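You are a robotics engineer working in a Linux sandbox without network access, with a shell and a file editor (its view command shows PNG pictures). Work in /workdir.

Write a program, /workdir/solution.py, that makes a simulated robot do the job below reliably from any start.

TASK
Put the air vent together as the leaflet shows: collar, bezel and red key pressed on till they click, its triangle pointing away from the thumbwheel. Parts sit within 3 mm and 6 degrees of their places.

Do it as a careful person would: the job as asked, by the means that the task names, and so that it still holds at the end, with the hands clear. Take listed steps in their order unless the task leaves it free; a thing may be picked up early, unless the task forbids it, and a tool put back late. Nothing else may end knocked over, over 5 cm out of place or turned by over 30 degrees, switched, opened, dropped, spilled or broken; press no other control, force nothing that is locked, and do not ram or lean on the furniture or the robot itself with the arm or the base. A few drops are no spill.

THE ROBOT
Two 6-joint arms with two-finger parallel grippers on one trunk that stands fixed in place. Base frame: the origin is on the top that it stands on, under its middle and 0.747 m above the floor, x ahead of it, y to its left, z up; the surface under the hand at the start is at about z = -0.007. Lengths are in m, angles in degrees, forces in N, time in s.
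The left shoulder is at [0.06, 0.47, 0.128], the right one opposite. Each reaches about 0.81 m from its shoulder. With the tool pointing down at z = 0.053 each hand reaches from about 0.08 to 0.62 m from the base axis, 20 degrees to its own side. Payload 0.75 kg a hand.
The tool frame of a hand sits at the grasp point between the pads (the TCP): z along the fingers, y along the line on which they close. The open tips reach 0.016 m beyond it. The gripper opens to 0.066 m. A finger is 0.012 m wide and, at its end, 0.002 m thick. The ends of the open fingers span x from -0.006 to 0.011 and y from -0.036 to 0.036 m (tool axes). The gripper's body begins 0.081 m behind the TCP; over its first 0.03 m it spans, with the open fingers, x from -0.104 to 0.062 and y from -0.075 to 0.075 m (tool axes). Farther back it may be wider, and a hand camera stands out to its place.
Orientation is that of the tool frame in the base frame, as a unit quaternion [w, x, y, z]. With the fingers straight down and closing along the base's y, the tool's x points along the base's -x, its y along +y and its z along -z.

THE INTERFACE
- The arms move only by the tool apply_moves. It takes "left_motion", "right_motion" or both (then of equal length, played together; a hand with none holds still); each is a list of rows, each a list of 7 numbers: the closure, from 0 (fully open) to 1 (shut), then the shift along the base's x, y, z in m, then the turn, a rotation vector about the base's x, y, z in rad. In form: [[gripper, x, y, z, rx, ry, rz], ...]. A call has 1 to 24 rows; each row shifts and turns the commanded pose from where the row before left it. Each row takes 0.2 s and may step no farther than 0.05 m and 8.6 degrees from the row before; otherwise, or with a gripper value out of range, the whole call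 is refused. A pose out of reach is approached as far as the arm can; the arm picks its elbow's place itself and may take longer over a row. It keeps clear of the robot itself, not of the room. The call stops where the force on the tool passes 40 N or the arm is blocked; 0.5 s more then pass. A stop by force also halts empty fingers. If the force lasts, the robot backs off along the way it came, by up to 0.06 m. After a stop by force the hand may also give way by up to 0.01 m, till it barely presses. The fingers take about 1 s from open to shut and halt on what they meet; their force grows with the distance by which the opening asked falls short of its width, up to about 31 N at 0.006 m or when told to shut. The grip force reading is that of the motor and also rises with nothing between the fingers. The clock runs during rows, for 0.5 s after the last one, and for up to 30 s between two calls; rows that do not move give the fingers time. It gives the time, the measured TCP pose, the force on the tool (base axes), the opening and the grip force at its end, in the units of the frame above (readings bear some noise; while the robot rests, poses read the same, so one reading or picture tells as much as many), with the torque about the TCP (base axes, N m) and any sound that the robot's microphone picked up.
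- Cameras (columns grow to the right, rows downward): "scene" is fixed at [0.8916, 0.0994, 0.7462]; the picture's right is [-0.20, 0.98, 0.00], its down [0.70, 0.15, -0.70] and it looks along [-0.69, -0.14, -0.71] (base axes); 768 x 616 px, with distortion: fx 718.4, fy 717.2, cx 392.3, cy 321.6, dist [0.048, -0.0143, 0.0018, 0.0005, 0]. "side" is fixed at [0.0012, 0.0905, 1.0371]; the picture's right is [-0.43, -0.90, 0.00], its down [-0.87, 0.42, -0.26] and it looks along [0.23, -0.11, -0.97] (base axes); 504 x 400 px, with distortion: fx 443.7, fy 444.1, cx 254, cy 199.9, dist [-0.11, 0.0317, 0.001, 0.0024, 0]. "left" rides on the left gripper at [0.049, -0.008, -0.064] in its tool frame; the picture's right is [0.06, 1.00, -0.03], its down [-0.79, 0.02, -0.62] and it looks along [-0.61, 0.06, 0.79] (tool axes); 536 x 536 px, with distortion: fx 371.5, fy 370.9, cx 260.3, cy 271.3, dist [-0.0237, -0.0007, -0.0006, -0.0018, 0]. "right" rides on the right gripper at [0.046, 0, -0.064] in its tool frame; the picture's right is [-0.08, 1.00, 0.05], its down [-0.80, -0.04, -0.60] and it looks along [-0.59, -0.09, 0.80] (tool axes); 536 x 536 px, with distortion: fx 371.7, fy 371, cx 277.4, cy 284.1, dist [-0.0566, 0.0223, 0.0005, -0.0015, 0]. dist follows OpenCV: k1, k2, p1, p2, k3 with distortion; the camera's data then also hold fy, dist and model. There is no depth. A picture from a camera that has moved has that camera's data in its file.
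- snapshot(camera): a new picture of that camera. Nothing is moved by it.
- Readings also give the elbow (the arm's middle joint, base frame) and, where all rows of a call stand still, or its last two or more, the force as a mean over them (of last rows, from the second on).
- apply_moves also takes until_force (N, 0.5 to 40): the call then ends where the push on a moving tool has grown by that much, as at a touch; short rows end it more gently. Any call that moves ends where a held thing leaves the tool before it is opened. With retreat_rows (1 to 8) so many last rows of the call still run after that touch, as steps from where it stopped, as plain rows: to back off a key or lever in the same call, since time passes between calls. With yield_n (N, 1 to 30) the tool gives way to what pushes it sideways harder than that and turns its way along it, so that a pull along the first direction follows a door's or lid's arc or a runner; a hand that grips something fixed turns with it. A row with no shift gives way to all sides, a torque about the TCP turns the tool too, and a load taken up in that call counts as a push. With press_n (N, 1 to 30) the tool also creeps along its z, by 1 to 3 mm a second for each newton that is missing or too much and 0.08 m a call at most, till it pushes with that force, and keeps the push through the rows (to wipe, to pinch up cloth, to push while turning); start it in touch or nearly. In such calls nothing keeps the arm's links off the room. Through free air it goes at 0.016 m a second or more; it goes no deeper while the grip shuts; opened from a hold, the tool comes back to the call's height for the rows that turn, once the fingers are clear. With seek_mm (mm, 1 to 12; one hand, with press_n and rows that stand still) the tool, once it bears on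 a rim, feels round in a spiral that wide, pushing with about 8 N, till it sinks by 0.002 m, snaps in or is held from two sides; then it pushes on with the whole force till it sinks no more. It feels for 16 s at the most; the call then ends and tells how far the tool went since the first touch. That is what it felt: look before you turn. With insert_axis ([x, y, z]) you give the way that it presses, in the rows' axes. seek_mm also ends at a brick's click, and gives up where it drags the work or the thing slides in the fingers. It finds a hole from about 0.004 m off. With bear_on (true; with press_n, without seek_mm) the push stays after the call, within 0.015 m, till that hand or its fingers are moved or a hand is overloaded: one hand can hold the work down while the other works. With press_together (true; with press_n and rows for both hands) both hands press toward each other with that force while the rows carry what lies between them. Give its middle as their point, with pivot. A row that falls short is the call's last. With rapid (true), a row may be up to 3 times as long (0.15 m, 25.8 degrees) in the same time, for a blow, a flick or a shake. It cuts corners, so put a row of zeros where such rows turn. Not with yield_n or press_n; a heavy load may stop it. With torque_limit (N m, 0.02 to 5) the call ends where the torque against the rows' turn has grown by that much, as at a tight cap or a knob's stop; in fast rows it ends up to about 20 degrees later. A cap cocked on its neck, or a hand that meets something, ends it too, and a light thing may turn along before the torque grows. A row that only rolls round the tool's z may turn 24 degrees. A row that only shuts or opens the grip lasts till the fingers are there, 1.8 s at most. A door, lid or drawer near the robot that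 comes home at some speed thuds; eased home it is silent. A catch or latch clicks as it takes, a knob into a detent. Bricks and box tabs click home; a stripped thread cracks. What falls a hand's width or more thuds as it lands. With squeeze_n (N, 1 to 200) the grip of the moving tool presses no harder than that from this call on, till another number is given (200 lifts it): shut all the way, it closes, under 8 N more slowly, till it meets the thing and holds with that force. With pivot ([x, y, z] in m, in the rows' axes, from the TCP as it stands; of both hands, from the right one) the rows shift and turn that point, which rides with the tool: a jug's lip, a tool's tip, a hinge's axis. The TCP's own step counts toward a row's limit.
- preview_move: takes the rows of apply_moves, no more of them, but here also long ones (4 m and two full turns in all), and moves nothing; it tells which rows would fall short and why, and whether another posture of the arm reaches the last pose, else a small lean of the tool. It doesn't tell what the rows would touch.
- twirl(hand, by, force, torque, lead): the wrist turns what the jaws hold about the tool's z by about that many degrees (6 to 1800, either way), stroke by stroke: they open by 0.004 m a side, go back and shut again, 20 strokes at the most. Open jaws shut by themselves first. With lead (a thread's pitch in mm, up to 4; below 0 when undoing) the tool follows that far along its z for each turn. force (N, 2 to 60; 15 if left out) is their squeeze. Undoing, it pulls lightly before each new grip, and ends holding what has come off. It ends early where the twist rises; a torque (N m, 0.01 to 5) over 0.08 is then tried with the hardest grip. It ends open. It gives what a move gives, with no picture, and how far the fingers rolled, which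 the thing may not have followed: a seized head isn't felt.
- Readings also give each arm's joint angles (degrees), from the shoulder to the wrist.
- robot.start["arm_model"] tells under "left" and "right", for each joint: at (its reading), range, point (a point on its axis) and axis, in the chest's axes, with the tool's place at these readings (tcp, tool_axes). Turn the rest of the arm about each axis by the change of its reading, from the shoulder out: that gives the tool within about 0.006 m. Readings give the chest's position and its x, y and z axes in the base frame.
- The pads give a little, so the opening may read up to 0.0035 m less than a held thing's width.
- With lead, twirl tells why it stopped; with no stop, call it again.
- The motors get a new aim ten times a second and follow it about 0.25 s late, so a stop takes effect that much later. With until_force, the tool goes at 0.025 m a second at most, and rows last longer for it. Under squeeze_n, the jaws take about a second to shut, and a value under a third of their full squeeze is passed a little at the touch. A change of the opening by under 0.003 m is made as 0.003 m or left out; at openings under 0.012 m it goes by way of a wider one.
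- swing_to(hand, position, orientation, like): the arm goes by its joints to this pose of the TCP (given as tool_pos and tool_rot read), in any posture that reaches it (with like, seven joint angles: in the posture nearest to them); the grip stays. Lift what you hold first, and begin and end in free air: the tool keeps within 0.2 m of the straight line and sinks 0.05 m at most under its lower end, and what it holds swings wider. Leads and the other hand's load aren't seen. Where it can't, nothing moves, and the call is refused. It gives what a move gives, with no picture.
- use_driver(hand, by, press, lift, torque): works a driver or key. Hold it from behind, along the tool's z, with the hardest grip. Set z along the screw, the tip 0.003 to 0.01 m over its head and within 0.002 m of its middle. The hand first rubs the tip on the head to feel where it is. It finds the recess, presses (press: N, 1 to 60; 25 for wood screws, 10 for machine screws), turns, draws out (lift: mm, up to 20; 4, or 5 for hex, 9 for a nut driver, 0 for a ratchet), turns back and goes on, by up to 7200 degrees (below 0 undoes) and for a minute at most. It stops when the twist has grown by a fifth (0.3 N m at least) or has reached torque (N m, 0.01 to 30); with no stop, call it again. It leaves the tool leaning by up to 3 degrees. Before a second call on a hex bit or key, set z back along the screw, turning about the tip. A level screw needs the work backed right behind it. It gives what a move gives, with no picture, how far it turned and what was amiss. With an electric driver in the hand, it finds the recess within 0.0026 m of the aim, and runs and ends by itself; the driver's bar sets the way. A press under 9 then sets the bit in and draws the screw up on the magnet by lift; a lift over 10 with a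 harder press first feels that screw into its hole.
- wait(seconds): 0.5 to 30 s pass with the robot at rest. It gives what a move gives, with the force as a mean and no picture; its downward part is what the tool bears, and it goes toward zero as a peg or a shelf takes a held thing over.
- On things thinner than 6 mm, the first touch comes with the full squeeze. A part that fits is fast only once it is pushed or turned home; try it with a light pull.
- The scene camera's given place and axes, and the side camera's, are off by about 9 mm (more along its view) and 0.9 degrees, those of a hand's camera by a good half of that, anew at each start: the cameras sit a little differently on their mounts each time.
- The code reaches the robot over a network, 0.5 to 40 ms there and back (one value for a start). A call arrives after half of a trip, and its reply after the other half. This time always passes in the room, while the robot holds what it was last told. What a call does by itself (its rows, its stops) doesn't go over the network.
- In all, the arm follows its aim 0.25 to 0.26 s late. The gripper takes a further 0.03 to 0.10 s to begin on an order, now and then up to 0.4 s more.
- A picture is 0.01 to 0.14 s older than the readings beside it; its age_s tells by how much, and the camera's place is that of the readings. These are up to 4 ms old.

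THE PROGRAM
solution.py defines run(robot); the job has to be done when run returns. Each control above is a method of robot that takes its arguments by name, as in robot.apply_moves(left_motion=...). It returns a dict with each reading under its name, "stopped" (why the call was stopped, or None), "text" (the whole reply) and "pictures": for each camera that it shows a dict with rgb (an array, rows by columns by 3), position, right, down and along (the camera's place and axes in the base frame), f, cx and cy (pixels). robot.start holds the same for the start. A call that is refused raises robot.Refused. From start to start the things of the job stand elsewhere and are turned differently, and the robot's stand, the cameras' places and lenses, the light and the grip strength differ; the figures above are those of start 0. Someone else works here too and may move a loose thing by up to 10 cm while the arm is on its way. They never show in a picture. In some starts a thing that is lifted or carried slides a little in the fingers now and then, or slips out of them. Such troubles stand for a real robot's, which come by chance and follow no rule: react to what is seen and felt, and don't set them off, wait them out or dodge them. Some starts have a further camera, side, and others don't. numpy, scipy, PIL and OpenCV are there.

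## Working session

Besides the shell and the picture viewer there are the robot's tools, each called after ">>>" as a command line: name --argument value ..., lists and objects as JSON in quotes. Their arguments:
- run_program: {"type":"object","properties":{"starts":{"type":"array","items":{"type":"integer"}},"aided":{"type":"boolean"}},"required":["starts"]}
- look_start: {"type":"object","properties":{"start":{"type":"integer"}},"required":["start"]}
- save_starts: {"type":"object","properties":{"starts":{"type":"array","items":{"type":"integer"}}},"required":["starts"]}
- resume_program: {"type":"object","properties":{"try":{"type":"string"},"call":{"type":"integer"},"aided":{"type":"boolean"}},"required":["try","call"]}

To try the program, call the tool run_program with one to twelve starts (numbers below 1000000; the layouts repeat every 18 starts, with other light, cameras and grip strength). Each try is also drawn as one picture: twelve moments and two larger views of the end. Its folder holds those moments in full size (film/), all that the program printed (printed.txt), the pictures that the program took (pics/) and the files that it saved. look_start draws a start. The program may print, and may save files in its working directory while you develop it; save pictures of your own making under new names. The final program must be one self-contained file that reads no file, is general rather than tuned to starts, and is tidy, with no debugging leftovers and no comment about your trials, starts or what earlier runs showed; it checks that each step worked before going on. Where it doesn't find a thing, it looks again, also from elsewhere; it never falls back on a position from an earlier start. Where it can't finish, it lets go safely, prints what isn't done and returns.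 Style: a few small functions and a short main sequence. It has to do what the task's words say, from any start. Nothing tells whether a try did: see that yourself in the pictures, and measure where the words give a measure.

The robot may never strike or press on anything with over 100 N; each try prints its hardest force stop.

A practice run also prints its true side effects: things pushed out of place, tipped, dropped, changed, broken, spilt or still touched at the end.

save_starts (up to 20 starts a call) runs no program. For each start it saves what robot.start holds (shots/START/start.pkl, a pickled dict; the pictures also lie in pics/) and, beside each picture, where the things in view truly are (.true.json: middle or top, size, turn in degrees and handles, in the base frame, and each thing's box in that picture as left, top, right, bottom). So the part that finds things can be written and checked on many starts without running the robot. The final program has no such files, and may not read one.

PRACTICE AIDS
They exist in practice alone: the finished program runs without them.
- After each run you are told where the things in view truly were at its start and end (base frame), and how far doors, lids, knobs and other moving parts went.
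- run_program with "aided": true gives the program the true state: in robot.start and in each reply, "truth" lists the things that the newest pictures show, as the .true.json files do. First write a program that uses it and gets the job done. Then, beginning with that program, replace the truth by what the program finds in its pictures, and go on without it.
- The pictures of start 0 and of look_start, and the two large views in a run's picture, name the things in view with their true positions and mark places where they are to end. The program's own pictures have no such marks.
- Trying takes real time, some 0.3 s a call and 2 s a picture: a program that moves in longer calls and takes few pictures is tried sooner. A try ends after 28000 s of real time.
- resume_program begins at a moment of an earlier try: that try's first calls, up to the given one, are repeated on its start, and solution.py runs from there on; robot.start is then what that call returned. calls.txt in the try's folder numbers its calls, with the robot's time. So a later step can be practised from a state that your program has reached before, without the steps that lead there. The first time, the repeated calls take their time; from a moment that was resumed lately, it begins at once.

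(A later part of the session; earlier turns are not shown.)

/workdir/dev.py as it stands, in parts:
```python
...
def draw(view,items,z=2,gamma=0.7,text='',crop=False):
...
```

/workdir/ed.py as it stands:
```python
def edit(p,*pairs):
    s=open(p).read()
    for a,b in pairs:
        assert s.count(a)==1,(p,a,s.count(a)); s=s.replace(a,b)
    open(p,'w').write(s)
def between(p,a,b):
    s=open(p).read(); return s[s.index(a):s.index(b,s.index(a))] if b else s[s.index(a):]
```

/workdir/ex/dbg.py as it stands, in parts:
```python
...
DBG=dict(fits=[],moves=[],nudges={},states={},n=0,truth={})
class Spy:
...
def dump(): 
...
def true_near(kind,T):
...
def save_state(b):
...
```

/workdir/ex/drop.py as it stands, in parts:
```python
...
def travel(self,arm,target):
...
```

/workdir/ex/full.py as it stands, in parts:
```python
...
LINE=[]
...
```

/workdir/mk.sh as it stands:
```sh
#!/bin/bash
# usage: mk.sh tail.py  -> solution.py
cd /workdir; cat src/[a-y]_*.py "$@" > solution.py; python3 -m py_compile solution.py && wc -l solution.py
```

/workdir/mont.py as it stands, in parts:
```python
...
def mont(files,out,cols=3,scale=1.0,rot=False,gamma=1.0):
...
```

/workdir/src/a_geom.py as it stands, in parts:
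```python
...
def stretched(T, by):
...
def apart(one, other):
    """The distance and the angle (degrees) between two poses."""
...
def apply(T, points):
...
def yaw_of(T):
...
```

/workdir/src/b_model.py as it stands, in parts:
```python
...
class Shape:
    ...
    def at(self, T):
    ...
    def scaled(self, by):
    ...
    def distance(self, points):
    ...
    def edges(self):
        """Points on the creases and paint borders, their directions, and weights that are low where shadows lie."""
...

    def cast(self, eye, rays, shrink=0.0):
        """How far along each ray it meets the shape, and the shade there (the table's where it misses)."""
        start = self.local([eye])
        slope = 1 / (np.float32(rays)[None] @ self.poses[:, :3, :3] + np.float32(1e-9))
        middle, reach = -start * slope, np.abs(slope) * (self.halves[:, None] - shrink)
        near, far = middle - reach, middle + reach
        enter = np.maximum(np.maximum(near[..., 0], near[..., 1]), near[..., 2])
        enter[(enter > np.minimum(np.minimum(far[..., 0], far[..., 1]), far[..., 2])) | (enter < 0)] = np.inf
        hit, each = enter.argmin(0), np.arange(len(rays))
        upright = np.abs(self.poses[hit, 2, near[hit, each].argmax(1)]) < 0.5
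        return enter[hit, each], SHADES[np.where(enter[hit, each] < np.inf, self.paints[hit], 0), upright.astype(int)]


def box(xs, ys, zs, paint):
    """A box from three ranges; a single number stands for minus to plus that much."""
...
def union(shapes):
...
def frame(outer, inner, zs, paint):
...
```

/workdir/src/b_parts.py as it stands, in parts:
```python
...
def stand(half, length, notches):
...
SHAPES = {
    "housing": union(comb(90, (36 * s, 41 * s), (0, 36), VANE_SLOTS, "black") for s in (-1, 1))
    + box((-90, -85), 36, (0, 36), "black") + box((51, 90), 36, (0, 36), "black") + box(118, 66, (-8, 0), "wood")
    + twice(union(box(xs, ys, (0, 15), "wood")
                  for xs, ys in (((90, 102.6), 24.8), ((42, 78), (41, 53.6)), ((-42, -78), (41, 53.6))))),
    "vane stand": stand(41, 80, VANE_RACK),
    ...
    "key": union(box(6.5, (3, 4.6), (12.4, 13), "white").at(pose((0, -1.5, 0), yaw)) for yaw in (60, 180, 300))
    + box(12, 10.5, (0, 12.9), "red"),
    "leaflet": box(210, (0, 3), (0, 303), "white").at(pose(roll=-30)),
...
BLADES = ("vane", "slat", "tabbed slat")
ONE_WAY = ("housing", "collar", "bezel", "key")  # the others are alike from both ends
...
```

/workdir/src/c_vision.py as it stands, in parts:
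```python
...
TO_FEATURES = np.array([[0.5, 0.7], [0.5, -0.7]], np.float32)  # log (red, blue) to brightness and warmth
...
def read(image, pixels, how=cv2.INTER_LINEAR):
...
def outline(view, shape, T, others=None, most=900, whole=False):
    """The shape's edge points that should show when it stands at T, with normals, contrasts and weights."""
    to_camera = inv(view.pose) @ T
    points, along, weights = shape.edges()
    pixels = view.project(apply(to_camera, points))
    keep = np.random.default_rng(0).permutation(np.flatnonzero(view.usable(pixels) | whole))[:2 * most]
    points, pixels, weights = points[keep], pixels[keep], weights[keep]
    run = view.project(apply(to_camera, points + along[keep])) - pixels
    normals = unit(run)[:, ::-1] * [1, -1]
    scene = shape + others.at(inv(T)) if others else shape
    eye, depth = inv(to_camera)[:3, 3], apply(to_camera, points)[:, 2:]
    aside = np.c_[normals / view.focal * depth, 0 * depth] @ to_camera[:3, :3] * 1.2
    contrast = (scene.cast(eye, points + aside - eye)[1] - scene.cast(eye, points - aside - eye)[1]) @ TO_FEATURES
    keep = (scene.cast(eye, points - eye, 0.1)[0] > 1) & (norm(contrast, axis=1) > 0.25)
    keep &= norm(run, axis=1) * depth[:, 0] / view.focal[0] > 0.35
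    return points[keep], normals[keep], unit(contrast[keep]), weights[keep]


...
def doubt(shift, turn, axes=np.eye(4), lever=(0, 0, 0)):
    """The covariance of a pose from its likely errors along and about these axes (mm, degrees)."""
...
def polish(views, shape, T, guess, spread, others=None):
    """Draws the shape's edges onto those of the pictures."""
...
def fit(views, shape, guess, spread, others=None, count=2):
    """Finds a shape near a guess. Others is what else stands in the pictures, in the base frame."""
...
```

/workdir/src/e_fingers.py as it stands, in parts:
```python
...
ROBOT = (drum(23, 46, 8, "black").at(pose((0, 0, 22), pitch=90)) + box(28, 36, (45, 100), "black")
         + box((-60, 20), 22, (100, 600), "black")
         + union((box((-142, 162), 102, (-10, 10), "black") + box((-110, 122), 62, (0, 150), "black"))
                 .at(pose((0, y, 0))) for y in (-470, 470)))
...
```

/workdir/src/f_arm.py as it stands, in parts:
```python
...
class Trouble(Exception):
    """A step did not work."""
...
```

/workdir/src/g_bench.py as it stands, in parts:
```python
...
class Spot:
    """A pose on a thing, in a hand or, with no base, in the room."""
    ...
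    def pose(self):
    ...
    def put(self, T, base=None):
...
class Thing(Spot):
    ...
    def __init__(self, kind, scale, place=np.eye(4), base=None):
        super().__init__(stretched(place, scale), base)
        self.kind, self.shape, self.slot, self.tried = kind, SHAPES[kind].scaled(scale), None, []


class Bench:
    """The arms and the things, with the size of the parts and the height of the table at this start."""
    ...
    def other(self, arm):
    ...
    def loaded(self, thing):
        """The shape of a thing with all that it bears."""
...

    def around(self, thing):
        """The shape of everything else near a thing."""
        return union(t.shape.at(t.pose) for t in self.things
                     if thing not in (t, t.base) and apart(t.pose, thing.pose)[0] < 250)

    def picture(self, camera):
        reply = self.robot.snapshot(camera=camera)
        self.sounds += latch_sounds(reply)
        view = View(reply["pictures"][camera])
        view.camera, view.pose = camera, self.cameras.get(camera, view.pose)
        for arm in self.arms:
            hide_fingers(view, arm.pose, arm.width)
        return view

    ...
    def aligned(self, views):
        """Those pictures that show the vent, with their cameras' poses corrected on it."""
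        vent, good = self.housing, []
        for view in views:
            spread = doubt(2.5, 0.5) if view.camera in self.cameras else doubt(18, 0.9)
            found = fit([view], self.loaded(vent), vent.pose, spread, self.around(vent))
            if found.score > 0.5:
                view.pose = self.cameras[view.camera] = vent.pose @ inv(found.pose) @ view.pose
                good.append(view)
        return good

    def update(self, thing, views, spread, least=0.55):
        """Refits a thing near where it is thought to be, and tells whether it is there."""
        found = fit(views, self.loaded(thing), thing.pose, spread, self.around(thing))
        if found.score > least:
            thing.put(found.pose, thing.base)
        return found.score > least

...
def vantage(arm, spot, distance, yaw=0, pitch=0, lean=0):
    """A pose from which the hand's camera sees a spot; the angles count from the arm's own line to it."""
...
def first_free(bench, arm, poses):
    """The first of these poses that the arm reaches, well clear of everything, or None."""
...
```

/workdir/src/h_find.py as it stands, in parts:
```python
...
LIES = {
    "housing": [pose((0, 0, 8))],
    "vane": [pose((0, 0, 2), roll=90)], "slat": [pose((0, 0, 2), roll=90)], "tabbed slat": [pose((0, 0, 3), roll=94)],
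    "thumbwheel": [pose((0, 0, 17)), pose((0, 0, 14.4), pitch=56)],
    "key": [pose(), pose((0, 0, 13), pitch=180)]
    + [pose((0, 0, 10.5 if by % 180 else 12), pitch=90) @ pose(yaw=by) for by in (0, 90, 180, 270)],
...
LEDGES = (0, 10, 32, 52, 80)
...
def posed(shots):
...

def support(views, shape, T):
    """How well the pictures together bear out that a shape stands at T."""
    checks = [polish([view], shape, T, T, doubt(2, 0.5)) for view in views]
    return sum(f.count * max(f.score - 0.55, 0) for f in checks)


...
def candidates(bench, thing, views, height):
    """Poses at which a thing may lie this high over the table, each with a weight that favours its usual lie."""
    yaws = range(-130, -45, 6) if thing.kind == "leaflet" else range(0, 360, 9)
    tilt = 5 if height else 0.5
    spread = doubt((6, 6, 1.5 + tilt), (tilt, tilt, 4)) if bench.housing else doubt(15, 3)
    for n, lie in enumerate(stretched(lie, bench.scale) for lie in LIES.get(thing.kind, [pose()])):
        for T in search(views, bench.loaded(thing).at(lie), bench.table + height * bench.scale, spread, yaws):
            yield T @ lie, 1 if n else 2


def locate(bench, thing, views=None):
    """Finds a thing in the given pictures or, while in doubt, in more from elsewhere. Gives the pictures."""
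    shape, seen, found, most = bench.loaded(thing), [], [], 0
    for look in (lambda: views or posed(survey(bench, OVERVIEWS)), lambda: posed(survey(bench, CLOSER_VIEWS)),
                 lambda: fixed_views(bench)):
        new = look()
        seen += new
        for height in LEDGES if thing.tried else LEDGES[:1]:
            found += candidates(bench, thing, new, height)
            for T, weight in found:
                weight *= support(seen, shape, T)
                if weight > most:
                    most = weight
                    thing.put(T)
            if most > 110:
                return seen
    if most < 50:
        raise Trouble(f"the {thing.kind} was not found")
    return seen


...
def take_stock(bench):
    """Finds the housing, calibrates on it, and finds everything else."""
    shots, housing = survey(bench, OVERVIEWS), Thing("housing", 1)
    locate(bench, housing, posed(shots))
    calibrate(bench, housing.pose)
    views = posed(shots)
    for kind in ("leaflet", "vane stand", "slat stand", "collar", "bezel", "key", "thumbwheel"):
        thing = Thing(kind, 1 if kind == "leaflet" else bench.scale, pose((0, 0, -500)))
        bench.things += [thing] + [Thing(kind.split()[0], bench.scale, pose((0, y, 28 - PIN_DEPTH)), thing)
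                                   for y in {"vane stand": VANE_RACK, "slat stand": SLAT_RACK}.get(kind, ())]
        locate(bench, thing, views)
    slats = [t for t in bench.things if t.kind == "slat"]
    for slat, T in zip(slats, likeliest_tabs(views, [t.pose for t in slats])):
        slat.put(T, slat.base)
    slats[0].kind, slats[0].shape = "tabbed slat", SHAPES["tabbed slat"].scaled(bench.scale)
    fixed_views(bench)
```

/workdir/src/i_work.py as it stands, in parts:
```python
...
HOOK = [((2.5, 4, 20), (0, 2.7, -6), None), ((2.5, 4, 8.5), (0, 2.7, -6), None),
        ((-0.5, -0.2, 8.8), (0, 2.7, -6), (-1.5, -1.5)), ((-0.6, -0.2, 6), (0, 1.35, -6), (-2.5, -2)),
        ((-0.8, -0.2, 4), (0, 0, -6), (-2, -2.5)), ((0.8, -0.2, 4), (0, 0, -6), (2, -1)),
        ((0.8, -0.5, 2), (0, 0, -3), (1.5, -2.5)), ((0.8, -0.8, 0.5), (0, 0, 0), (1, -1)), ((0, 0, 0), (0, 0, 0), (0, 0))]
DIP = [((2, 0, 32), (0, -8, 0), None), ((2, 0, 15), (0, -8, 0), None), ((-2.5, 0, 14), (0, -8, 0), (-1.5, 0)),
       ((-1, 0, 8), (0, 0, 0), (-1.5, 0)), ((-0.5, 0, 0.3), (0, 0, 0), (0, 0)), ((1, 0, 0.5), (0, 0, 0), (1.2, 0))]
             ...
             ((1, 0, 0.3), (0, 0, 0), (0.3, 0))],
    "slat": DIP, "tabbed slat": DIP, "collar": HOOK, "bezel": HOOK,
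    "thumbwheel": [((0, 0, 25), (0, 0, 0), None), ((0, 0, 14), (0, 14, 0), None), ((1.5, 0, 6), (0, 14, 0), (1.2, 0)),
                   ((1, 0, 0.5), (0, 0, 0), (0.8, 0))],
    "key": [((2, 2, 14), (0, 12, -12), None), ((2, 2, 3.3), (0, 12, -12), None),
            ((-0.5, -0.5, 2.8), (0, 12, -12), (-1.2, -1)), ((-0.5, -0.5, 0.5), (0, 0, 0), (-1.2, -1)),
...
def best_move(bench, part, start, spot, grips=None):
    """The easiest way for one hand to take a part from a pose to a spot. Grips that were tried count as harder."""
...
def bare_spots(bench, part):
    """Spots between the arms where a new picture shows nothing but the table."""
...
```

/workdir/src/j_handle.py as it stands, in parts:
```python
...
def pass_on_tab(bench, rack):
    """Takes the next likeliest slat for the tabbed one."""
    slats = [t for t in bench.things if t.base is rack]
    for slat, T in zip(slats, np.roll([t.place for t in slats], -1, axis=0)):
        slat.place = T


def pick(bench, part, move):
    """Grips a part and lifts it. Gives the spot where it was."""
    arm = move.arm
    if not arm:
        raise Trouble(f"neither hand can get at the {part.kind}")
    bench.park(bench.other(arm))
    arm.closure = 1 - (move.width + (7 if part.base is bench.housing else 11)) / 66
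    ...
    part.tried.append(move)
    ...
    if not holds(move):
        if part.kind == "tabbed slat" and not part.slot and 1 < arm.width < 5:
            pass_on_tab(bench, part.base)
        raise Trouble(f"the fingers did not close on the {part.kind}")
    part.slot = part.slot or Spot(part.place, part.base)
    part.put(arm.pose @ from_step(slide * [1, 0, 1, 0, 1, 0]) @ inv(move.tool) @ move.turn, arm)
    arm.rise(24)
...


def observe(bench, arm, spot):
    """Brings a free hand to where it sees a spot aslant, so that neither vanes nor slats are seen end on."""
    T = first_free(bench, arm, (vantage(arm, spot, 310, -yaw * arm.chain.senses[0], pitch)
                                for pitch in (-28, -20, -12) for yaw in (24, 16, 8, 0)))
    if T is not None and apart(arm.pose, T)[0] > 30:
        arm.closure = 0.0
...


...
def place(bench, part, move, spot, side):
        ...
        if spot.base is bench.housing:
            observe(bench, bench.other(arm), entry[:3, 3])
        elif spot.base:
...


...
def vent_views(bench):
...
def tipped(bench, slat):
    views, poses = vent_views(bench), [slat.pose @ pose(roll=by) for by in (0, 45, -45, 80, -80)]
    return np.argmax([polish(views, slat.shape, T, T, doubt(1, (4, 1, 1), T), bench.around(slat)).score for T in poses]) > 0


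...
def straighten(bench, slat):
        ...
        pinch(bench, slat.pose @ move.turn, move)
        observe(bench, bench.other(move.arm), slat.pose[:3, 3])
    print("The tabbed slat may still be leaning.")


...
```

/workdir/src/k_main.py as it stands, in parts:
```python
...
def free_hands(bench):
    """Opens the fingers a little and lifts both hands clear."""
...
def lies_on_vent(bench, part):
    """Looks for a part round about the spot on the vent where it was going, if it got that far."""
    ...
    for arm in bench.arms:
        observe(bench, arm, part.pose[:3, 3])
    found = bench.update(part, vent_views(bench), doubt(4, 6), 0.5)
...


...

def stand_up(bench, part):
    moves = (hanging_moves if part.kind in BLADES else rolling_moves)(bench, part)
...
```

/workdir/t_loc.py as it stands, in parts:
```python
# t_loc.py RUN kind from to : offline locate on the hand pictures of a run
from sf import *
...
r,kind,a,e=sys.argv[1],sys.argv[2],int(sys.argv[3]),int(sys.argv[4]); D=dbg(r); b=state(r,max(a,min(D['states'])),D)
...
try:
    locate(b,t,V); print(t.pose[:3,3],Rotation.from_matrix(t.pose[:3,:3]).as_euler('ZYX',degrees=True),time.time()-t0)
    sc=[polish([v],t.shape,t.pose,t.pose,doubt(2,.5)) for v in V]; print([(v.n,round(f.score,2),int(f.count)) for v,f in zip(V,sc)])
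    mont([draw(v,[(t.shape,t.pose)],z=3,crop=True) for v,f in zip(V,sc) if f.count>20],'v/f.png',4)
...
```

```bash
cd /workdir && python3 - <<'E'
from ed import *
edit('src/i_work.py',
('''        ((-0.8, -0.2, 4), (0, 0, -6), (-2, -2.5)), ((0.8, -0.2, 4), (0, 0, -6), (2, -1)),
        ((0.8, -0.5, 2), (0, 0, -3), (1.5, -2.5)), ((0.8, -0.8, 0.5), (0, 0, 0), (1, -1)), ((0, 0, 0), (0, 0, 0), (0, 0))]''',
'''        ((-0.8, -0.2, 4), (0, 0, -6), (-2, -2.5))]'''),
('''    "slat": DIP, "tabbed slat": DIP, "collar": HOOK, "bezel": HOOK,
''','''    "collar": HOOK + [((-0.8, -0.5, 2), (0, 0, -3), (-1, -2.5)), ((-0.8, -0.8, 0.5), (0, 0, 0), (-0.5, -1)),
                      ((0, 0, 0), (0, 0, 0), (0, 0))],
    "slat": DIP,
    "tabbed slat": DIP,
'''),
('''    "key": [((2, 2, 14)''','''    "bezel": HOOK + [((0.8, -0.2, 4), (0, 0, -6), (2, -1)), ((0.8, -0.5, 2), (0, 0, -3), (1.5, -2.5)),
                     ((0.8, -0.8, 0.5), (0, 0, 0), (1, -1)), ((0, 0, 0), (0, 0, 0), (0, 0))],
    "key": [((2, 2, 14)'''))
edit('src/g_bench.py',
('''        self.kind, self.shape, self.slot, self.tried = kind, SHAPES[kind].scaled(scale), None, []
''','''        self.kind, self.shape, self.tried = kind, SHAPES[kind].scaled(scale), []
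        self.slot = base and Spot(self.place, base)
'''),
('''    def picture(self, camera):''','''    def room(self, thing, T):
        """How far each edge point of a thing at T would be from all other things."""
        others = union(t.shape.at(t.pose) for t in self.things if t is not thing)
        return (others + ROBOT).distance(apply(T, thing.shape.edges()[0][::3]))

    def picture(self, camera):'''))
edit('src/h_find.py',
('''            yield T @ lie, 1 if n else 2
''','''            if thing.kind not in BLADES or bench.room(thing, T @ lie).min() > 2:  # any wall's edge looks like a blade
                yield T @ lie, 1 if n else 2
'''),
("for height in LEDGES if thing.tried else LEDGES[:1]:","for height in LEDGES if thing.tried and thing.kind not in BLADES else LEDGES[:1]:"),
('''        slat.put(T, slat.base)
''','''        slat.place = slat.slot.place = inv(slat.base.pose) @ T
'''))
edit('src/j_handle.py',
("        slat.place = T\n","        slat.place = slat.slot.place = T\n"),
("and not part.slot and 1 <","and part.base is part.slot.base and 1 <"),
("    part.slot = part.slot or Spot(part.place, part.base)\n",""),
('''def observe(bench, arm, spot):
    """Brings a free hand to where it sees a spot aslant, so that neither vanes nor slats are seen end on."""
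    T = first_free(bench, arm, (vantage(arm, spot, 310, -yaw * arm.chain.senses[0], pitch)
                                for pitch in (-28, -20, -12) for yaw in (24, 16, 8, 0)))
''','''def observe(bench, arm, part):
    """Brings a free hand to where it sees a part from the side. From the arm's own line only the vanes show that."""
    yaws = (0,) if part.kind == "vane" else (24, 16, 8, 0)
    T = first_free(bench, arm, (vantage(arm, part.pose[:3, 3] - [0, 0, 12], 310, -yaw * arm.chain.senses[0], pitch)
                                for pitch in (-28, -20, -12) for yaw in yaws))
'''),
("observe(bench, bench.other(arm), entry[:3, 3])","observe(bench, bench.other(arm), part)"),
("observe(bench, bench.other(move.arm), slat.pose[:3, 3])","observe(bench, bench.other(move.arm), slat)"))
s=open('src/k_main.py').read()
a=s.index('        observe(bench, arm, part.pose[:3, 3])'); b=s.index('def stand_up(')
s=s[:a]+'''        observe(bench, arm, part)
    for spread in (doubt(2, 3), doubt(4, 6)):
        found = fit(vent_views(bench), part.shape, part.pose, spread, bench.around(part))
        if found.score > 0.5 and np.mean(bench.room(part, found.pose) == 0) < 0.12:
            part.put(found.pose, bench.housing)
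            return True
    return False


def hangs_in_stand(bench, part):
    """Finds the stand of a vane or slat anew, and tells whether the part is in its slot there."""
    rack, before = part.slot.base, part.slot.base.pose
    part.put(part.slot.pose, rack)
    views = locate(bench, rack)
    rack.put(rack.pose @ pose(yaw=180 * (apart(before, rack.pose)[1] > 90)))
    without = rack.shape + union(t.shape.at(t.place) for t in bench.things if t.base is rack and t is not part)
    return not part.tried or support(views, bench.loaded(rack), rack.pose) > support(views, without, rack.pose)


def find_again(bench, part):
    """Looks for a part on the vent, in its stand and all over the table."""
    if not (part.tried and lies_on_vent(bench, part) or part.slot and hangs_in_stand(bench, part)):
        part.put(pose((0, 0, -500)))
        locate(bench, part)


'''+s[b:]
open('src/k_main.py','w').write(s)
E
cat > t3.py <<'E'
import sys; s=open('t_loc.py').read()
for r in sys.argv[1:]:
    sys.argv=['x',r,'key','1','18']; exec(s[:s.index('try:')]); o=[]
    for part in b.things:
        if part.kind in BLADES:
            rack=part.base; without = rack.shape + union(t.shape.at(t.place) for t in b.things if t.base is rack and t is not part)
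            o.append('%s%+.0f'%(part.kind[0],support(V,b.loaded(rack),rack.pose)-support(V,without,rack.pose)))
    print(r,*o)
E
python3 t3.py 019_start3{15,16,17,18,19,20} 020_start32{1,2,3,4,5,6}
```

```text
019_start315 v+88 v+61 v+36 v+22 v+24 t-1 s-6 s+84 s-31
019_start316 v+97 v+71 v+51 v+65 v+30 t+172 s+137 s+156 s+134
019_start317 v+107 v+101 v+113 v+93 v+35 t+30 s+208 s+71 s+89
019_start318 v+36 v+51 v+73 v+69 v+77 t+55 s+99 s+117 s+43
019_start319 v+88 v+67 v+70 v+63 v+96 t+97 s+21 s-120 s+20
019_start320 v+107 v+95 v+94 v+91 v+121 t+210 s+204 s+223 s+198
020_start321 v+44 v+66 v+95 v+113 v+130 t+32 s+18 s-3 s+63
020_start322 v+132 v+103 v+101 v+90 v+46 t+21 s+75 s+104 s+38
020_start323 v+16 v+39 v+89 v+100 v+95 t+42 s+41 s+67 s+39
020_start324 v+34 v+70 v+88 v+91 v+100 t-19 s+42 s+60 s+6
020_start325 v+36 v+77 v+81 v+70 v+40 t+23 s-25 s+122 s+112
020_start326 v+86 v+66 v+68 v+34 v+20 t+42 s+55 s+106 s+57
```

```bash
cd /workdir && python3 - <<'E'
from ed import *
s=open('src/k_main.py').read()
a=s.index('def hangs_in_stand('); b=s.index('def stand_up(')
s=s[:a]+'''def find_again(bench, part):
    """Looks for a part on the vent and all over the table. A vane or slat on neither may have stayed in its stand."""
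    rack = part.slot and part.slot.base
    if not (rack and part.base is rack) and (part.tried and lies_on_vent(bench, part) or locate(bench, part)):
        return
    if rack:
        before = rack.pose
        part.put(part.slot.pose, rack)
        if locate(bench, rack):
            rack.put(rack.pose @ pose(yaw=180 * (apart(before, rack.pose)[1] > 90)))
            return
    raise Trouble(f"the {part.kind} was not found")


'''+s[b:]
open('src/k_main.py','w').write(s)
edit('src/h_find.py',
('''    """Finds a thing in the given pictures or, while in doubt, in more from elsewhere. Gives the pictures."""''',
'''    """Looks for a thing in the given pictures and, while in doubt, in more from elsewhere. Tells if it was found."""'''),
('''            if most > 110:
                return seen
    if most < 50:
        raise Trouble(f"the {thing.kind} was not found")
    return seen
''','''            if most > 2 * enough:
                return True
    return most > enough
'''),
('''    shape, seen, found, most = bench.loaded(thing), [], [], 0
''','''    shape, seen, found = bench.loaded(thing), [], []
    most, enough = 0, 200 if thing.kind in BLADES else 55
'''),
('''    locate(bench, housing, posed(shots))
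''','''    if not locate(bench, housing, posed(shots)):
        raise Trouble("the housing was not found")
'''),
('''        locate(bench, thing, views)
''','''        if not locate(bench, thing, views):
            raise Trouble(f"the {kind} was not found")
'''))
E
cat > ex/drop2.py <<'E'

RNG=np.random.default_rng(1)
_sup=support
def support(views,shape,T):
    s=_sup(views,shape,T); SUP.append((round(s),T[:3,3].round().tolist(),round(T[2,2],1))); return s
SUP=[]
def run(robot):
    robot=Spy(robot); bench=Bench(robot)
    try:
        take_stock(bench)
        for kind in ('vane','tabbed slat','slat','key','thumbwheel'):
            part=next(t for t in bench.things if t.kind==kind); LINE.clear(); n=DBG['n']
            try:
                spots=[Spot(pose(s.pose[:3,3]*[1,1,0]+[0,0,bench.table+50],yaw_of(part.pose))) for s in bare_spots(bench,part)[::2]]
                if not spots: print(kind,'no spot'); continue
                move=min((best_move(bench,part,part.pose,s) for s in spots[::max(1,len(spots)//6)]),key=lambda m:m.cost)
                pick(bench,part,move); bench.travel(move.arm,move.spot.pose@pose(**({'pitch':35} if kind=='thumbwheel' else {'roll':50 if kind=='key' else 5}))@inv(part.place)); free_hands(bench)
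                for k in range(4):
                    SUP.clear(); save_state(bench); find_again(bench,part); SUP.sort(reverse=True); far=[s for s in SUP if norm(np.subtract(s[1],SUP[0][1]))>25]
                    LINE.append('found@%d %s %s %s true %s'%(DBG['n'],SUP[:1],far[:1],part.base and 'inrack',true_near(part.kind,part.pose)))
                    if part.upright or k==3: break
                    try: stand_up(bench,part)
                    except Trouble as t: LINE.append(str(t)); free_hands(bench)
            except Trouble as t: LINE.append(str(t)); free_hands(bench)
            print(kind,n,' '.join(LINE).replace('np.float64',''))
    finally: dump()
E
./mk.sh ex/dbg.py ex/full.py ex/drop2.py
```

```text
1463 solution.py
```

>>> run_program --starts '[321,325]' --aided true

```text
start 321: the program ran to its end; ended at 574 s after 339 calls; force stops 0; side effects: none; picture: runs/021_start321/film.png
truly, at the start (base frame, m): short vane middle [0.047, 0.269, 0.017], turned -168.0 degrees; short vane middle [0.054, 0.237, 0.017], turned -168.0 degrees; short vane middle [0.061, 0.204, 0.017], turned -168.0 degrees; short vane middle [0.068, 0.172, 0.017], turned -168.0 degrees; short vane middle [0.075, 0.139, 0.017], turned -168.0 degrees; long slat middle [0.201, -0.32, 0.017], turned 102.0 degrees; tabbed slat middle [0.231, -0.314, 0.02], turned 102.0 degrees; long slat middle [0.17, -0.326, 0.017], turned 102.0 degrees; long slat middle [0.262, -0.307, 0.017], turned 102.0 degrees; thumbwheel middle [0.378, 0.022, 0.012], turned 114.0 degrees; vent collar middle [0.325, 0.272, 0.013], turned -18.0 degrees; vent bezel middle [0.41, -0.255, 0.004], turned -79.0 degrees; hazard key middle [0.142, -0.212, 0.001], turned -78.0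 degrees; wheel stand middle [0.345, -0.056, 0.009], turned -75.0 degrees; leaflet middle [0.539, -0.022, 0.127], turned -79.0 degrees; slat stand middle [0.216, -0.317, 0.009], turned -78.0 degrees
truly, at the end (base frame, m): 
vane 53 found@150 [(605, [61.0, 203.0, -5.0], (1.0))] [(59, [171.0, 144.0, -5.0], (0.0))] inrack true ([0.054, 0.236, 0.017], -168.0, 0)
tabbed slat no spot
slat no spot
key 154 found@197 [(150, [103.0, -76.0, 7.0], (-1.0))] [(21, [639.0, 46.0, -6.0], (1.0))] None true ([0.066, -0.124, 0.048], -78.0, 50)
thumbwheel 197 found@285 [(117, [300.0, 63.0, 8.0], (0.6))] [(24, [284.0, 26.0, 46.0], (0.6))] None true ([0.378, 0.022, 0.012], 114.0, 34) L:0.1 p2.3 found@339 [(149, [302.0, 61.0, 11.0], (1.0))] [(19, [628.0, 33.0, 12.0], (1.0))] None true ([0.378, 0.022, 0.012], 114.0, 34)

start 325: the program ran to its end; ended at 366 s after 213 calls; force stops 0; side effects: none; picture: runs/021_start325/film.png
truly, at the start (base frame, m): short vane middle [0.035, 0.251, 0.013], turned 170.0 degrees; short vane middle [0.029, 0.219, 0.013], turned 170.0 degrees; short vane middle [0.024, 0.187, 0.013], turned 170.0 degrees; short vane middle [0.018, 0.155, 0.013], turned 170.0 degrees; short vane middle [0.013, 0.123, 0.013], turned 170.0 degrees; long slat middle [0.27, -0.266, 0.013], turned 129.0 degrees; tabbed slat middle [0.222, -0.304, 0.016], turned 129.0 degrees; long slat middle [0.198, -0.323, 0.013], turned 129.0 degrees; long slat middle [0.246, -0.285, 0.013], turned 129.0 degrees; thumbwheel middle [0.06, -0.072, 0.008], turned -3.0 degrees; vent collar middle [0.194, 0.245, 0.009], turned -73.0 degrees; vent bezel middle [0.449, -0.265, 0.0], turned -178.0 degrees; hazard key middle [0.275, 0.025, -0.003], turned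 -82.0 degrees; leaflet middle [0.478, 0.089, 0.123], turned -76.0 degrees; wheel stand middle [0.313, -0.073, 0.005], turned -96.0 degrees; vent housing middle [0.156, -0.005, 0.017], turned -76.0 degrees
truly, at the end (base frame, m): short vane middle [0.035, 0.252, 0.013], turned 170.0 degrees; short vane middle [0.029, 0.22, 0.013], turned 170.0 degrees; short vane middle [0.024, 0.188, 0.013], turned 170.0 degrees; short vane middle [0.018, 0.155, 0.013], turned 170.0 degrees; short vane middle [0.295, 0.106, -0.007], turned 169.0 degrees; long slat middle [0.27, -0.266, 0.013], turned 129.0 degrees; tabbed slat middle [0.222, -0.304, 0.016], turned 129.0 degrees; long slat middle [0.198, -0.323, 0.013], turned 129.0 degrees; long slat middle [0.246, -0.285, 0.013], turned 129.0 degrees; thumbwheel middle [-0.017, -0.077, 0.008], turned 37.0 degrees; vent collar middle [0.194, 0.245, 0.009], turned -73.0 degrees; vent bezel middle [0.449, -0.265, 0.0], turned -178.0 degrees; hazard key middle [0.205, 0.136, -0.003], turned 108.0 degrees; slat stand middle [0.234, -0.294, 0.005], turned -51.0 degrees; detailing brush middle [0.425, 0.447, 0.001], turned -81.0 degrees; wheel stand middle [0.313, -0.073, 0.005], turned -96.0 degrees
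vane 51 found@149 [(433, [22.0, 187.0, -10.0], (1.0))] [(6, [291.0, 105.0, -9.0], (0.0))] inrack true ([0.018, 0.155, 0.013], 170.0, 0)
tabbed slat no spot
slat no spot
key 153 found@198 [(67, [202.0, 135.0, -10.0], (1.0))] [(32, [117.0, -73.0, 0.0], (-0.0))] None true ([0.205, 0.136, -0.003], 108.0, 180)
thumbwheel 198 the thumbwheel is not where it was
```

```bash
cd /workdir && cat > t3.py <<'E'
import sys; s=open('t_loc.py').read()
sys.argv=['x','021_start325','key','166','198']; exec(s[:s.index('try:')])
ims=[]
for kind,T in (('key',pose((205,136,b.table),108)@stretched(LIES['key'][1],b.scale)),('vane',pose((295,106,b.table),169)@stretched(LIES['vane'][0]@pose((0,0,3.3)),b.scale))):
    S=SHAPES[kind].scaled(b.scale)
    sc=[polish([v],S,T,T,doubt(2,.5)) for v in V]; print([(v.n,round(float(f.score),2),int(f.count)) for v,f in zip(V,sc) if f.count])
    ims+=[draw(v,[(S,T)],z=3,crop=True,text=str(v.n)) for v,f in zip(V,sc) if f.count>20][:6]
mont(ims,'v/f.png',6)
E
python3 t3.py
```

```text
[(186, 0.63, 54), (188, 0.42, 69), (190, 0.46, 26), (192, 0.87, 63), (194, 0.93, 65)]
[(186, 0.44, 119), (188, 0.19, 123), (192, 0.17, 52), (194, 0.16, 101), (196, 0.17, 90)]
```

View /workdir/v/f.png

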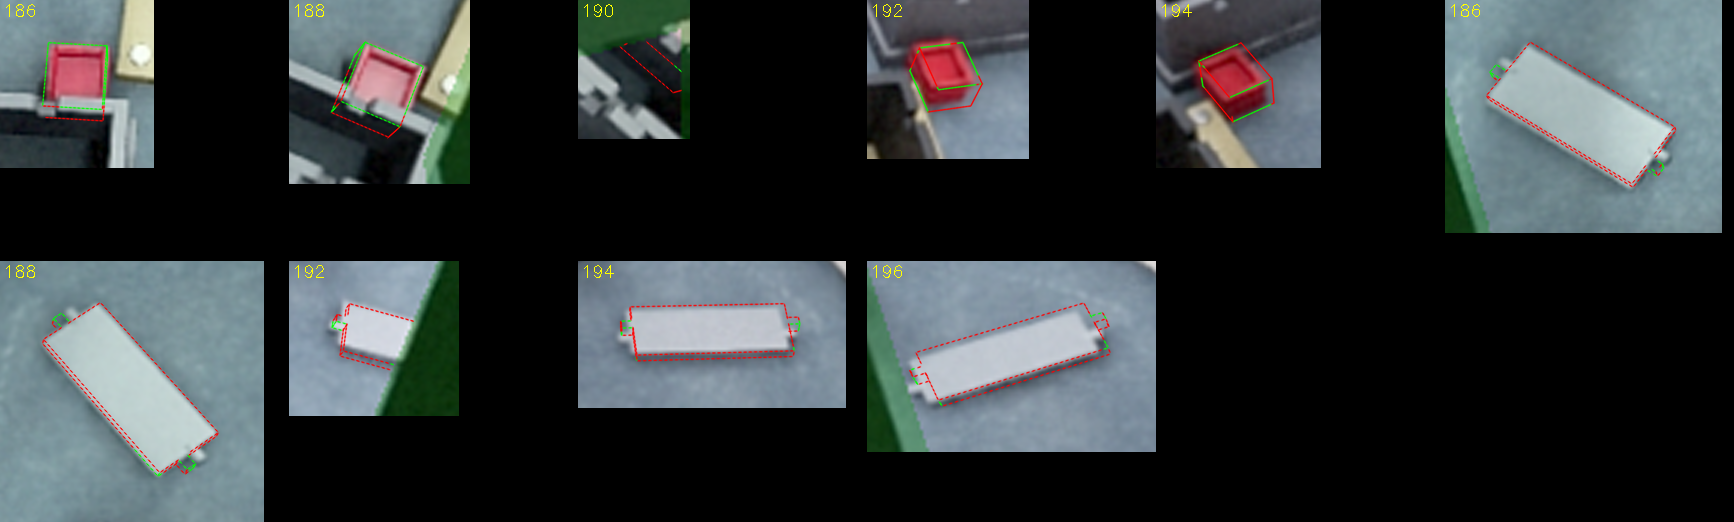

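```bash
cd /workdir && python3 - <<'E'
from ed import *
edit('src/b_model.py',
('''    def cast(self, eye, rays, shrink=0.0):''','''    def cast(self, eye, rays, up, shrink=0.0):'''),
("np.abs(self.poses[hit, 2, near[hit, each].argmax(1)]) < 0.5","np.abs(self.poses[hit, :3, near[hit, each].argmax(1)] @ up) < 0.5"))
edit('src/c_vision.py',
('''    contrast = (scene.cast(eye, points + aside - eye)[1] - scene.cast(eye, points - aside - eye)[1]) @ TO_FEATURES
    keep = (scene.cast(eye, points - eye, 0.1)[0] > 1)''','''    contrast = sum(side * scene.cast(eye, points + side * aside - eye, T[2, :3])[1] for side in (1, -1)) @ TO_FEATURES
    keep = (scene.cast(eye, points - eye, T[2, :3], 0.1)[0] > 1)'''))
edit('src/b_parts.py',('''    + box(12, 10.5, (0, 12.9), "red"),''','''    + box(12, 10.5, (5, 12.9), "red") + frame((12, 10.5), (9, 7.5), (0, 5), "red"),'''))
edit('src/g_bench.py',
('''    def around(self, thing):
        """The shape of everything else near a thing."""
        return union(t.shape.at(t.pose) for t in self.things
                     if thing not in (t, t.base) and apart(t.pose, thing.pose)[0] < 250)
''','''    def around(self, thing, T):
        """The shape of everything else that is near a thing when it stands at T."""
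        return union(t.shape.at(t.pose) for t in self.things if thing not in (t, t.base) and apart(t.pose, T)[0] < 250)
'''),
('''        others = union(t.shape.at(t.pose) for t in self.things if t is not thing)
        return (others + ROBOT)''','''        return (self.around(thing, T) + ROBOT)'''),
("self.around(vent))","self.around(vent, vent.pose))"),("self.around(thing))","self.around(thing, thing.pose))"))
edit('src/j_handle.py',('''    return np.argmax([polish(views, slat.shape, T, T, doubt(1, (4, 1, 1), T), bench.around(slat)).score for T in poses]) > 0''',
'''    fits = [polish(views, slat.shape, T, T, doubt(1, (4, 1, 1), T), bench.around(slat, T)) for T in poses]
    return np.argmax([f.score for f in fits]) > 0'''))
edit('src/k_main.py',("bench.around(part))","bench.around(part, part.pose))"))
edit('src/h_find.py',("def support(views, shape, T):","def support(views, shape, T, others):"),("doubt(2, 0.5)) for view in views]","doubt(2, 0.5), others) for view in views]"),
("support(seen, shape, T)","support(seen, shape, T, bench.around(thing, T))"))
edit('ex/drop2.py',("def support(views,shape,T):\n    s=_sup(views,shape,T)","def support(views,shape,T,o):\n    s=_sup(views,shape,T,o)"))
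edit('t_loc.py',("try:\n    locate(b,t,V);","""_s=dev.support; SUP=[]
def sup(v,s,T,o): x=_s(v,s,T,o); SUP.append((x*(2 if abs(T[2,2]-LIES.get(t.kind,[pose()])[0][2,2])<.1 else 1),T)); return x
dev.support=sup
def rivals():
    F=sorted(SUP,key=lambda f:-f[0]); SUP.clear()
    if not F: return 'NONE'
    sym=360 if t.kind in ONE_WAY else 180; dy=lambda A,B: abs((yaw_of(A)-yaw_of(B)+sym/2)%sym-sym/2); B=F[0][1]
    return '%.0f/y%.0f/l%.0f/p%.0f'%(F[0][0],*[max([s for s,T in F if c(T)]+[0]) for c in (lambda T:dy(T,B)>25 and abs(T[2,2]-B[2,2])<.2 and apart(T,B)[0]<20,lambda T:abs(T[2,2]-B[2,2])>.2 and apart(T,B)[0]<20,lambda T:apart(T,B)[0]>20)])
try:
    print(locate(b,t,V),rivals());"""))
E
cat > t_all.py <<'E'
import sys; runs=sys.argv[1:]; s_=open('t_loc.py').read()
for r in runs:
    sys.argv=['x',r,'key','1','18']; exec(s_[:s_.index('try:')]); out=[]; P={t:t.place for t in b.things}
    kinds=("leaflet","vane stand", "slat stand", "collar", "bezel", "key", "thumbwheel")
    for t in b.things:
        if t.kind in kinds: t.place=pose((0,0,-500))
    for kind in kinds:
        t=next(t for t in b.things if t.kind==kind); ok=locate(b,t,V)
        out.append('%s %s%.0fmm %s'%(kind[:4],'' if ok and t.upright else 'BAD ',apart(P[t],t.pose)[0],rivals()))
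    print(r[9:],' | '.join(out),round(time.time()-t0),flush=True)
E
python3 t_loc.py 021_start325 key 180 198 | head -2;python3 t_loc.py 021_start325 vane 180 198 | head -2; python3 t_loc.py 021_start321 vane 180 197 | head -2;  python3 t_loc.py 021_start321 key 180 197 | head -2; python3 t_loc.py 017_start310 thumbwheel 693 708 | head -2
(python3 t_all.py 019_start31{5,6,7} > /tmp/a.txt 2>&1 &  python3 t_all.py 020_start32{3,4,5} > /tmp/b.txt 2>&1; wait); cat /tmp/a.txt /tmp/b.txt
```

```text
True 155/y145/l56/p8
[202.03 134.93 -10.2 ] [106.06  -0.16  -0.03] 27.549707412719727
True 279/y0/l0/p0
[294.85 104.    -9.24] [-10.67   0.09  89.93] 5.688763856887817
True 327/y0/l0/p0
[172.26 140.55  -4.83] [-170.21   -0.01   89.89] 5.6214165687561035
True 266/y238/l150/p0
[104.04 -76.63  -5.28] [-174.93    0.01   -0.02] 28.06033229827881
True 127/y63/l54/p0
[370.65  25.81   4.19] [86.02 56.01 -0.08] 9.781225204467773
315 leaf 0mm 621/y0/l0/p195 | vane 0mm 941/y0/l0/p0 | slat 0mm 1530/y0/l0/p0 | coll 0mm 1284/y638/l0/p0 | beze 0mm 1145/y755/l0/p0 | key 0mm 355/y196/l107/p0 | thum 0mm 295/y0/l0/p0 72
Traceback (most recent call last):
  File "/workdir/t_all.py", line 8, in <module>
    t=next(t for t in b.things if t.kind==kind); ok=locate(b,t,V)
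                                                    ~~~~~~^^^^^^^
  File "/workdir/src/h_find.py", line 131, in locate
    weight *= support(seen, shape, T, bench.around(thing, T))
              ~~~~~~~^^^^^^^^^^^^^^^^^^^^^^^^^^^^^^^^^^^^^^^^
  File "<string>", line 21, in sup
  File "<string>", line 21, in sup
  File "<string>", line 21, in sup
  [Previous line repeated 995 more times]
RecursionError: maximum recursion depth exceeded
323 leaf 0mm 545/y0/l0/p103 | vane BAD 567mm NONE | slat 0mm 1823/y0/l0/p0 | coll 0mm 764/y433/l0/p0 | beze 3mm 925/y0/l0/p0 | key 0mm 343/y177/l106/p0 | thum 0mm 311/y0/l0/p13 67
Traceback (most recent call last):
  File "/workdir/t_all.py", line 8, in <module>
    t=next(t for t in b.things if t.kind==kind); ok=locate(b,t,V)
                                                    ~~~~~~^^^^^^^
  File "/workdir/src/h_find.py", line 131, in locate
    weight *= support(seen, shape, T, bench.around(thing, T))
              ~~~~~~~^^^^^^^^^^^^^^^^^^^^^^^^^^^^^^^^^^^^^^^^
  File "<string>", line 21, in sup
  File "<string>", line 21, in sup
  File "<string>", line 21, in sup
  [Previous line repeated 995 more times]
RecursionError: maximum recursion depth exceeded
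```

```bash
cd /workdir && ls && wc -l src/* && cat mk.sh && cat src/k_main.py
```

```text
__pycache__
bias.py
bundle.py
ctl.py
data
dev.py
ed.py
ev.py
ex
gs.py
heard.py
hl.py
kp.py
lg.py
mf.py
mk.sh
mont.py
old
pics
runs
sf.py
shots
sl.py
sl2.py
solution.py
src
start0
t.py
t2.py
t3.py
t_all.py
t_cal.py
t_empty.py
t_err.py
t_find.py
t_h.py
t_leaf.py
t_leaf2.py
t_loc.py
t_mount.py
t_plan.py
t_pri.py
t_pri2.py
t_seq.py
tr.py
tt.py
v
   73 src/a_geom.py
  101 src/b_model.py
   43 src/b_parts.py
  188 src/c_vision.py
   43 src/d_kin.py
   47 src/e_fingers.py
  114 src/f_arm.py
  148 src/g_bench.py
  169 src/h_find.py
  129 src/i_work.py
  198 src/j_handle.py
  103 src/k_main.py
 1356 total
#!/bin/bash
# usage: mk.sh tail.py  -> solution.py
cd /workdir; cat src/[a-y]_*.py "$@" > solution.py; python3 -m py_compile solution.py && wc -l solution.py


# ---------------------------------------------------------------- when a step fails

def free_hands(bench):
    """Opens the fingers a little and lifts both hands clear."""
    for arm in bench.arms:
        for part in [t for t in bench.things if t.base is arm]:
            part.put(part.pose)
        arm.relax()
        arm.open_to(arm.width + 9)
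        arm.rise(20)
    for arm in bench.arms:
        bench.park(arm)


def lies_on_vent(bench, part):
    """Looks for a part round about the spot on the vent where it was going, if it got that far."""
    spot = part.tried[-1].spot
    if spot.base is not bench.housing or norm(gap(part.pose, bench.housing.pose)[:2]) > 100:
        return False
    if part.base is not bench.housing:
        part.put(raised(spot.pose, 4), bench.housing)
    for arm in bench.arms:
        observe(bench, arm, part)
    for spread in (doubt(2, 3), doubt(4, 6)):
        found = fit(vent_views(bench), part.shape, part.pose, spread, bench.around(part, part.pose))
        if found.score > 0.5 and np.mean(bench.room(part, found.pose) == 0) < 0.12:
            part.put(found.pose, bench.housing)
            return True
    return False


def find_again(bench, part):
    """Looks for a part on the vent and all over the table. A vane or slat on neither may have stayed in its stand."""
    rack = part.slot and part.slot.base
    if not (rack and part.base is rack) and (part.tried and lies_on_vent(bench, part) or locate(bench, part)):
        return
    if rack:
        before = rack.pose
        part.put(part.slot.pose, rack)
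        if locate(bench, rack):
            rack.put(rack.pose @ pose(yaw=180 * (apart(before, rack.pose)[1] > 90)))
            return
    raise Trouble(f"the {part.kind} was not found")


def stand_up(bench, part):
    moves = (hanging_moves if part.kind in BLADES else rolling_moves)(bench, part)
    carry(bench, part, min(moves, key=lambda move: move.cost))
    if part.kind == "tabbed slat" and part.base:
        pinch(bench, part.slot.pose, part.tried[0])


# ---------------------------------------------------------------- the job

def advance(bench, part, seat):
    """Moves a part once, and tells whether it is then home."""
    if not bench.clicked:
        spot = carry(bench, part, next_move(bench, part, seat))
        if spot.base is bench.housing and not bench.clicked:
            inspect(bench, part, spot)
        if spot is not seat:
            return False
    part.put(seat.pose, seat.base)
    latch(bench, part)
    return True


def install(bench, part, seat):
    bench.sounds.clear()
    for _ in range(8):
        lost = not part.upright
        try:
            if lost:
                stand_up(bench, part)
            elif advance(bench, part, seat):
                return
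        except Trouble as trouble:
            print(f"{trouble}; looking again")
            free_hands(bench)
            lost = not bench.clicked
        if lost:
            find_again(bench, part)
    raise Trouble(f"the {part.kind} would not go in")


def run(robot):
    bench, steps = Bench(robot), list(STEPS)
    try:
        take_stock(bench)
        rack, tabbed = (next(t for t in bench.things if t.kind == kind) for kind in ("vane stand", "tabbed slat"))
        steps[:5] = sorted(steps[:5], key=lambda step: -apart(bench.housing.pose @ step[1], rack.pose)[0])
        while steps:
            kind, seat = steps[0]
            part = next(t for t in bench.things if t.kind == kind and t.base is not bench.housing)
            install(bench, part, Spot(stretched(seat, bench.scale), bench.housing))
            steps.pop(0)
            if tabbed.base is bench.housing:
                straighten(bench, tabbed)
    except (Trouble, robot.Refused) as trouble:
        print(f"Stopped: {trouble}. Not done: {', '.join(kind for kind, _ in steps)}.")
    free_hands(bench)
```

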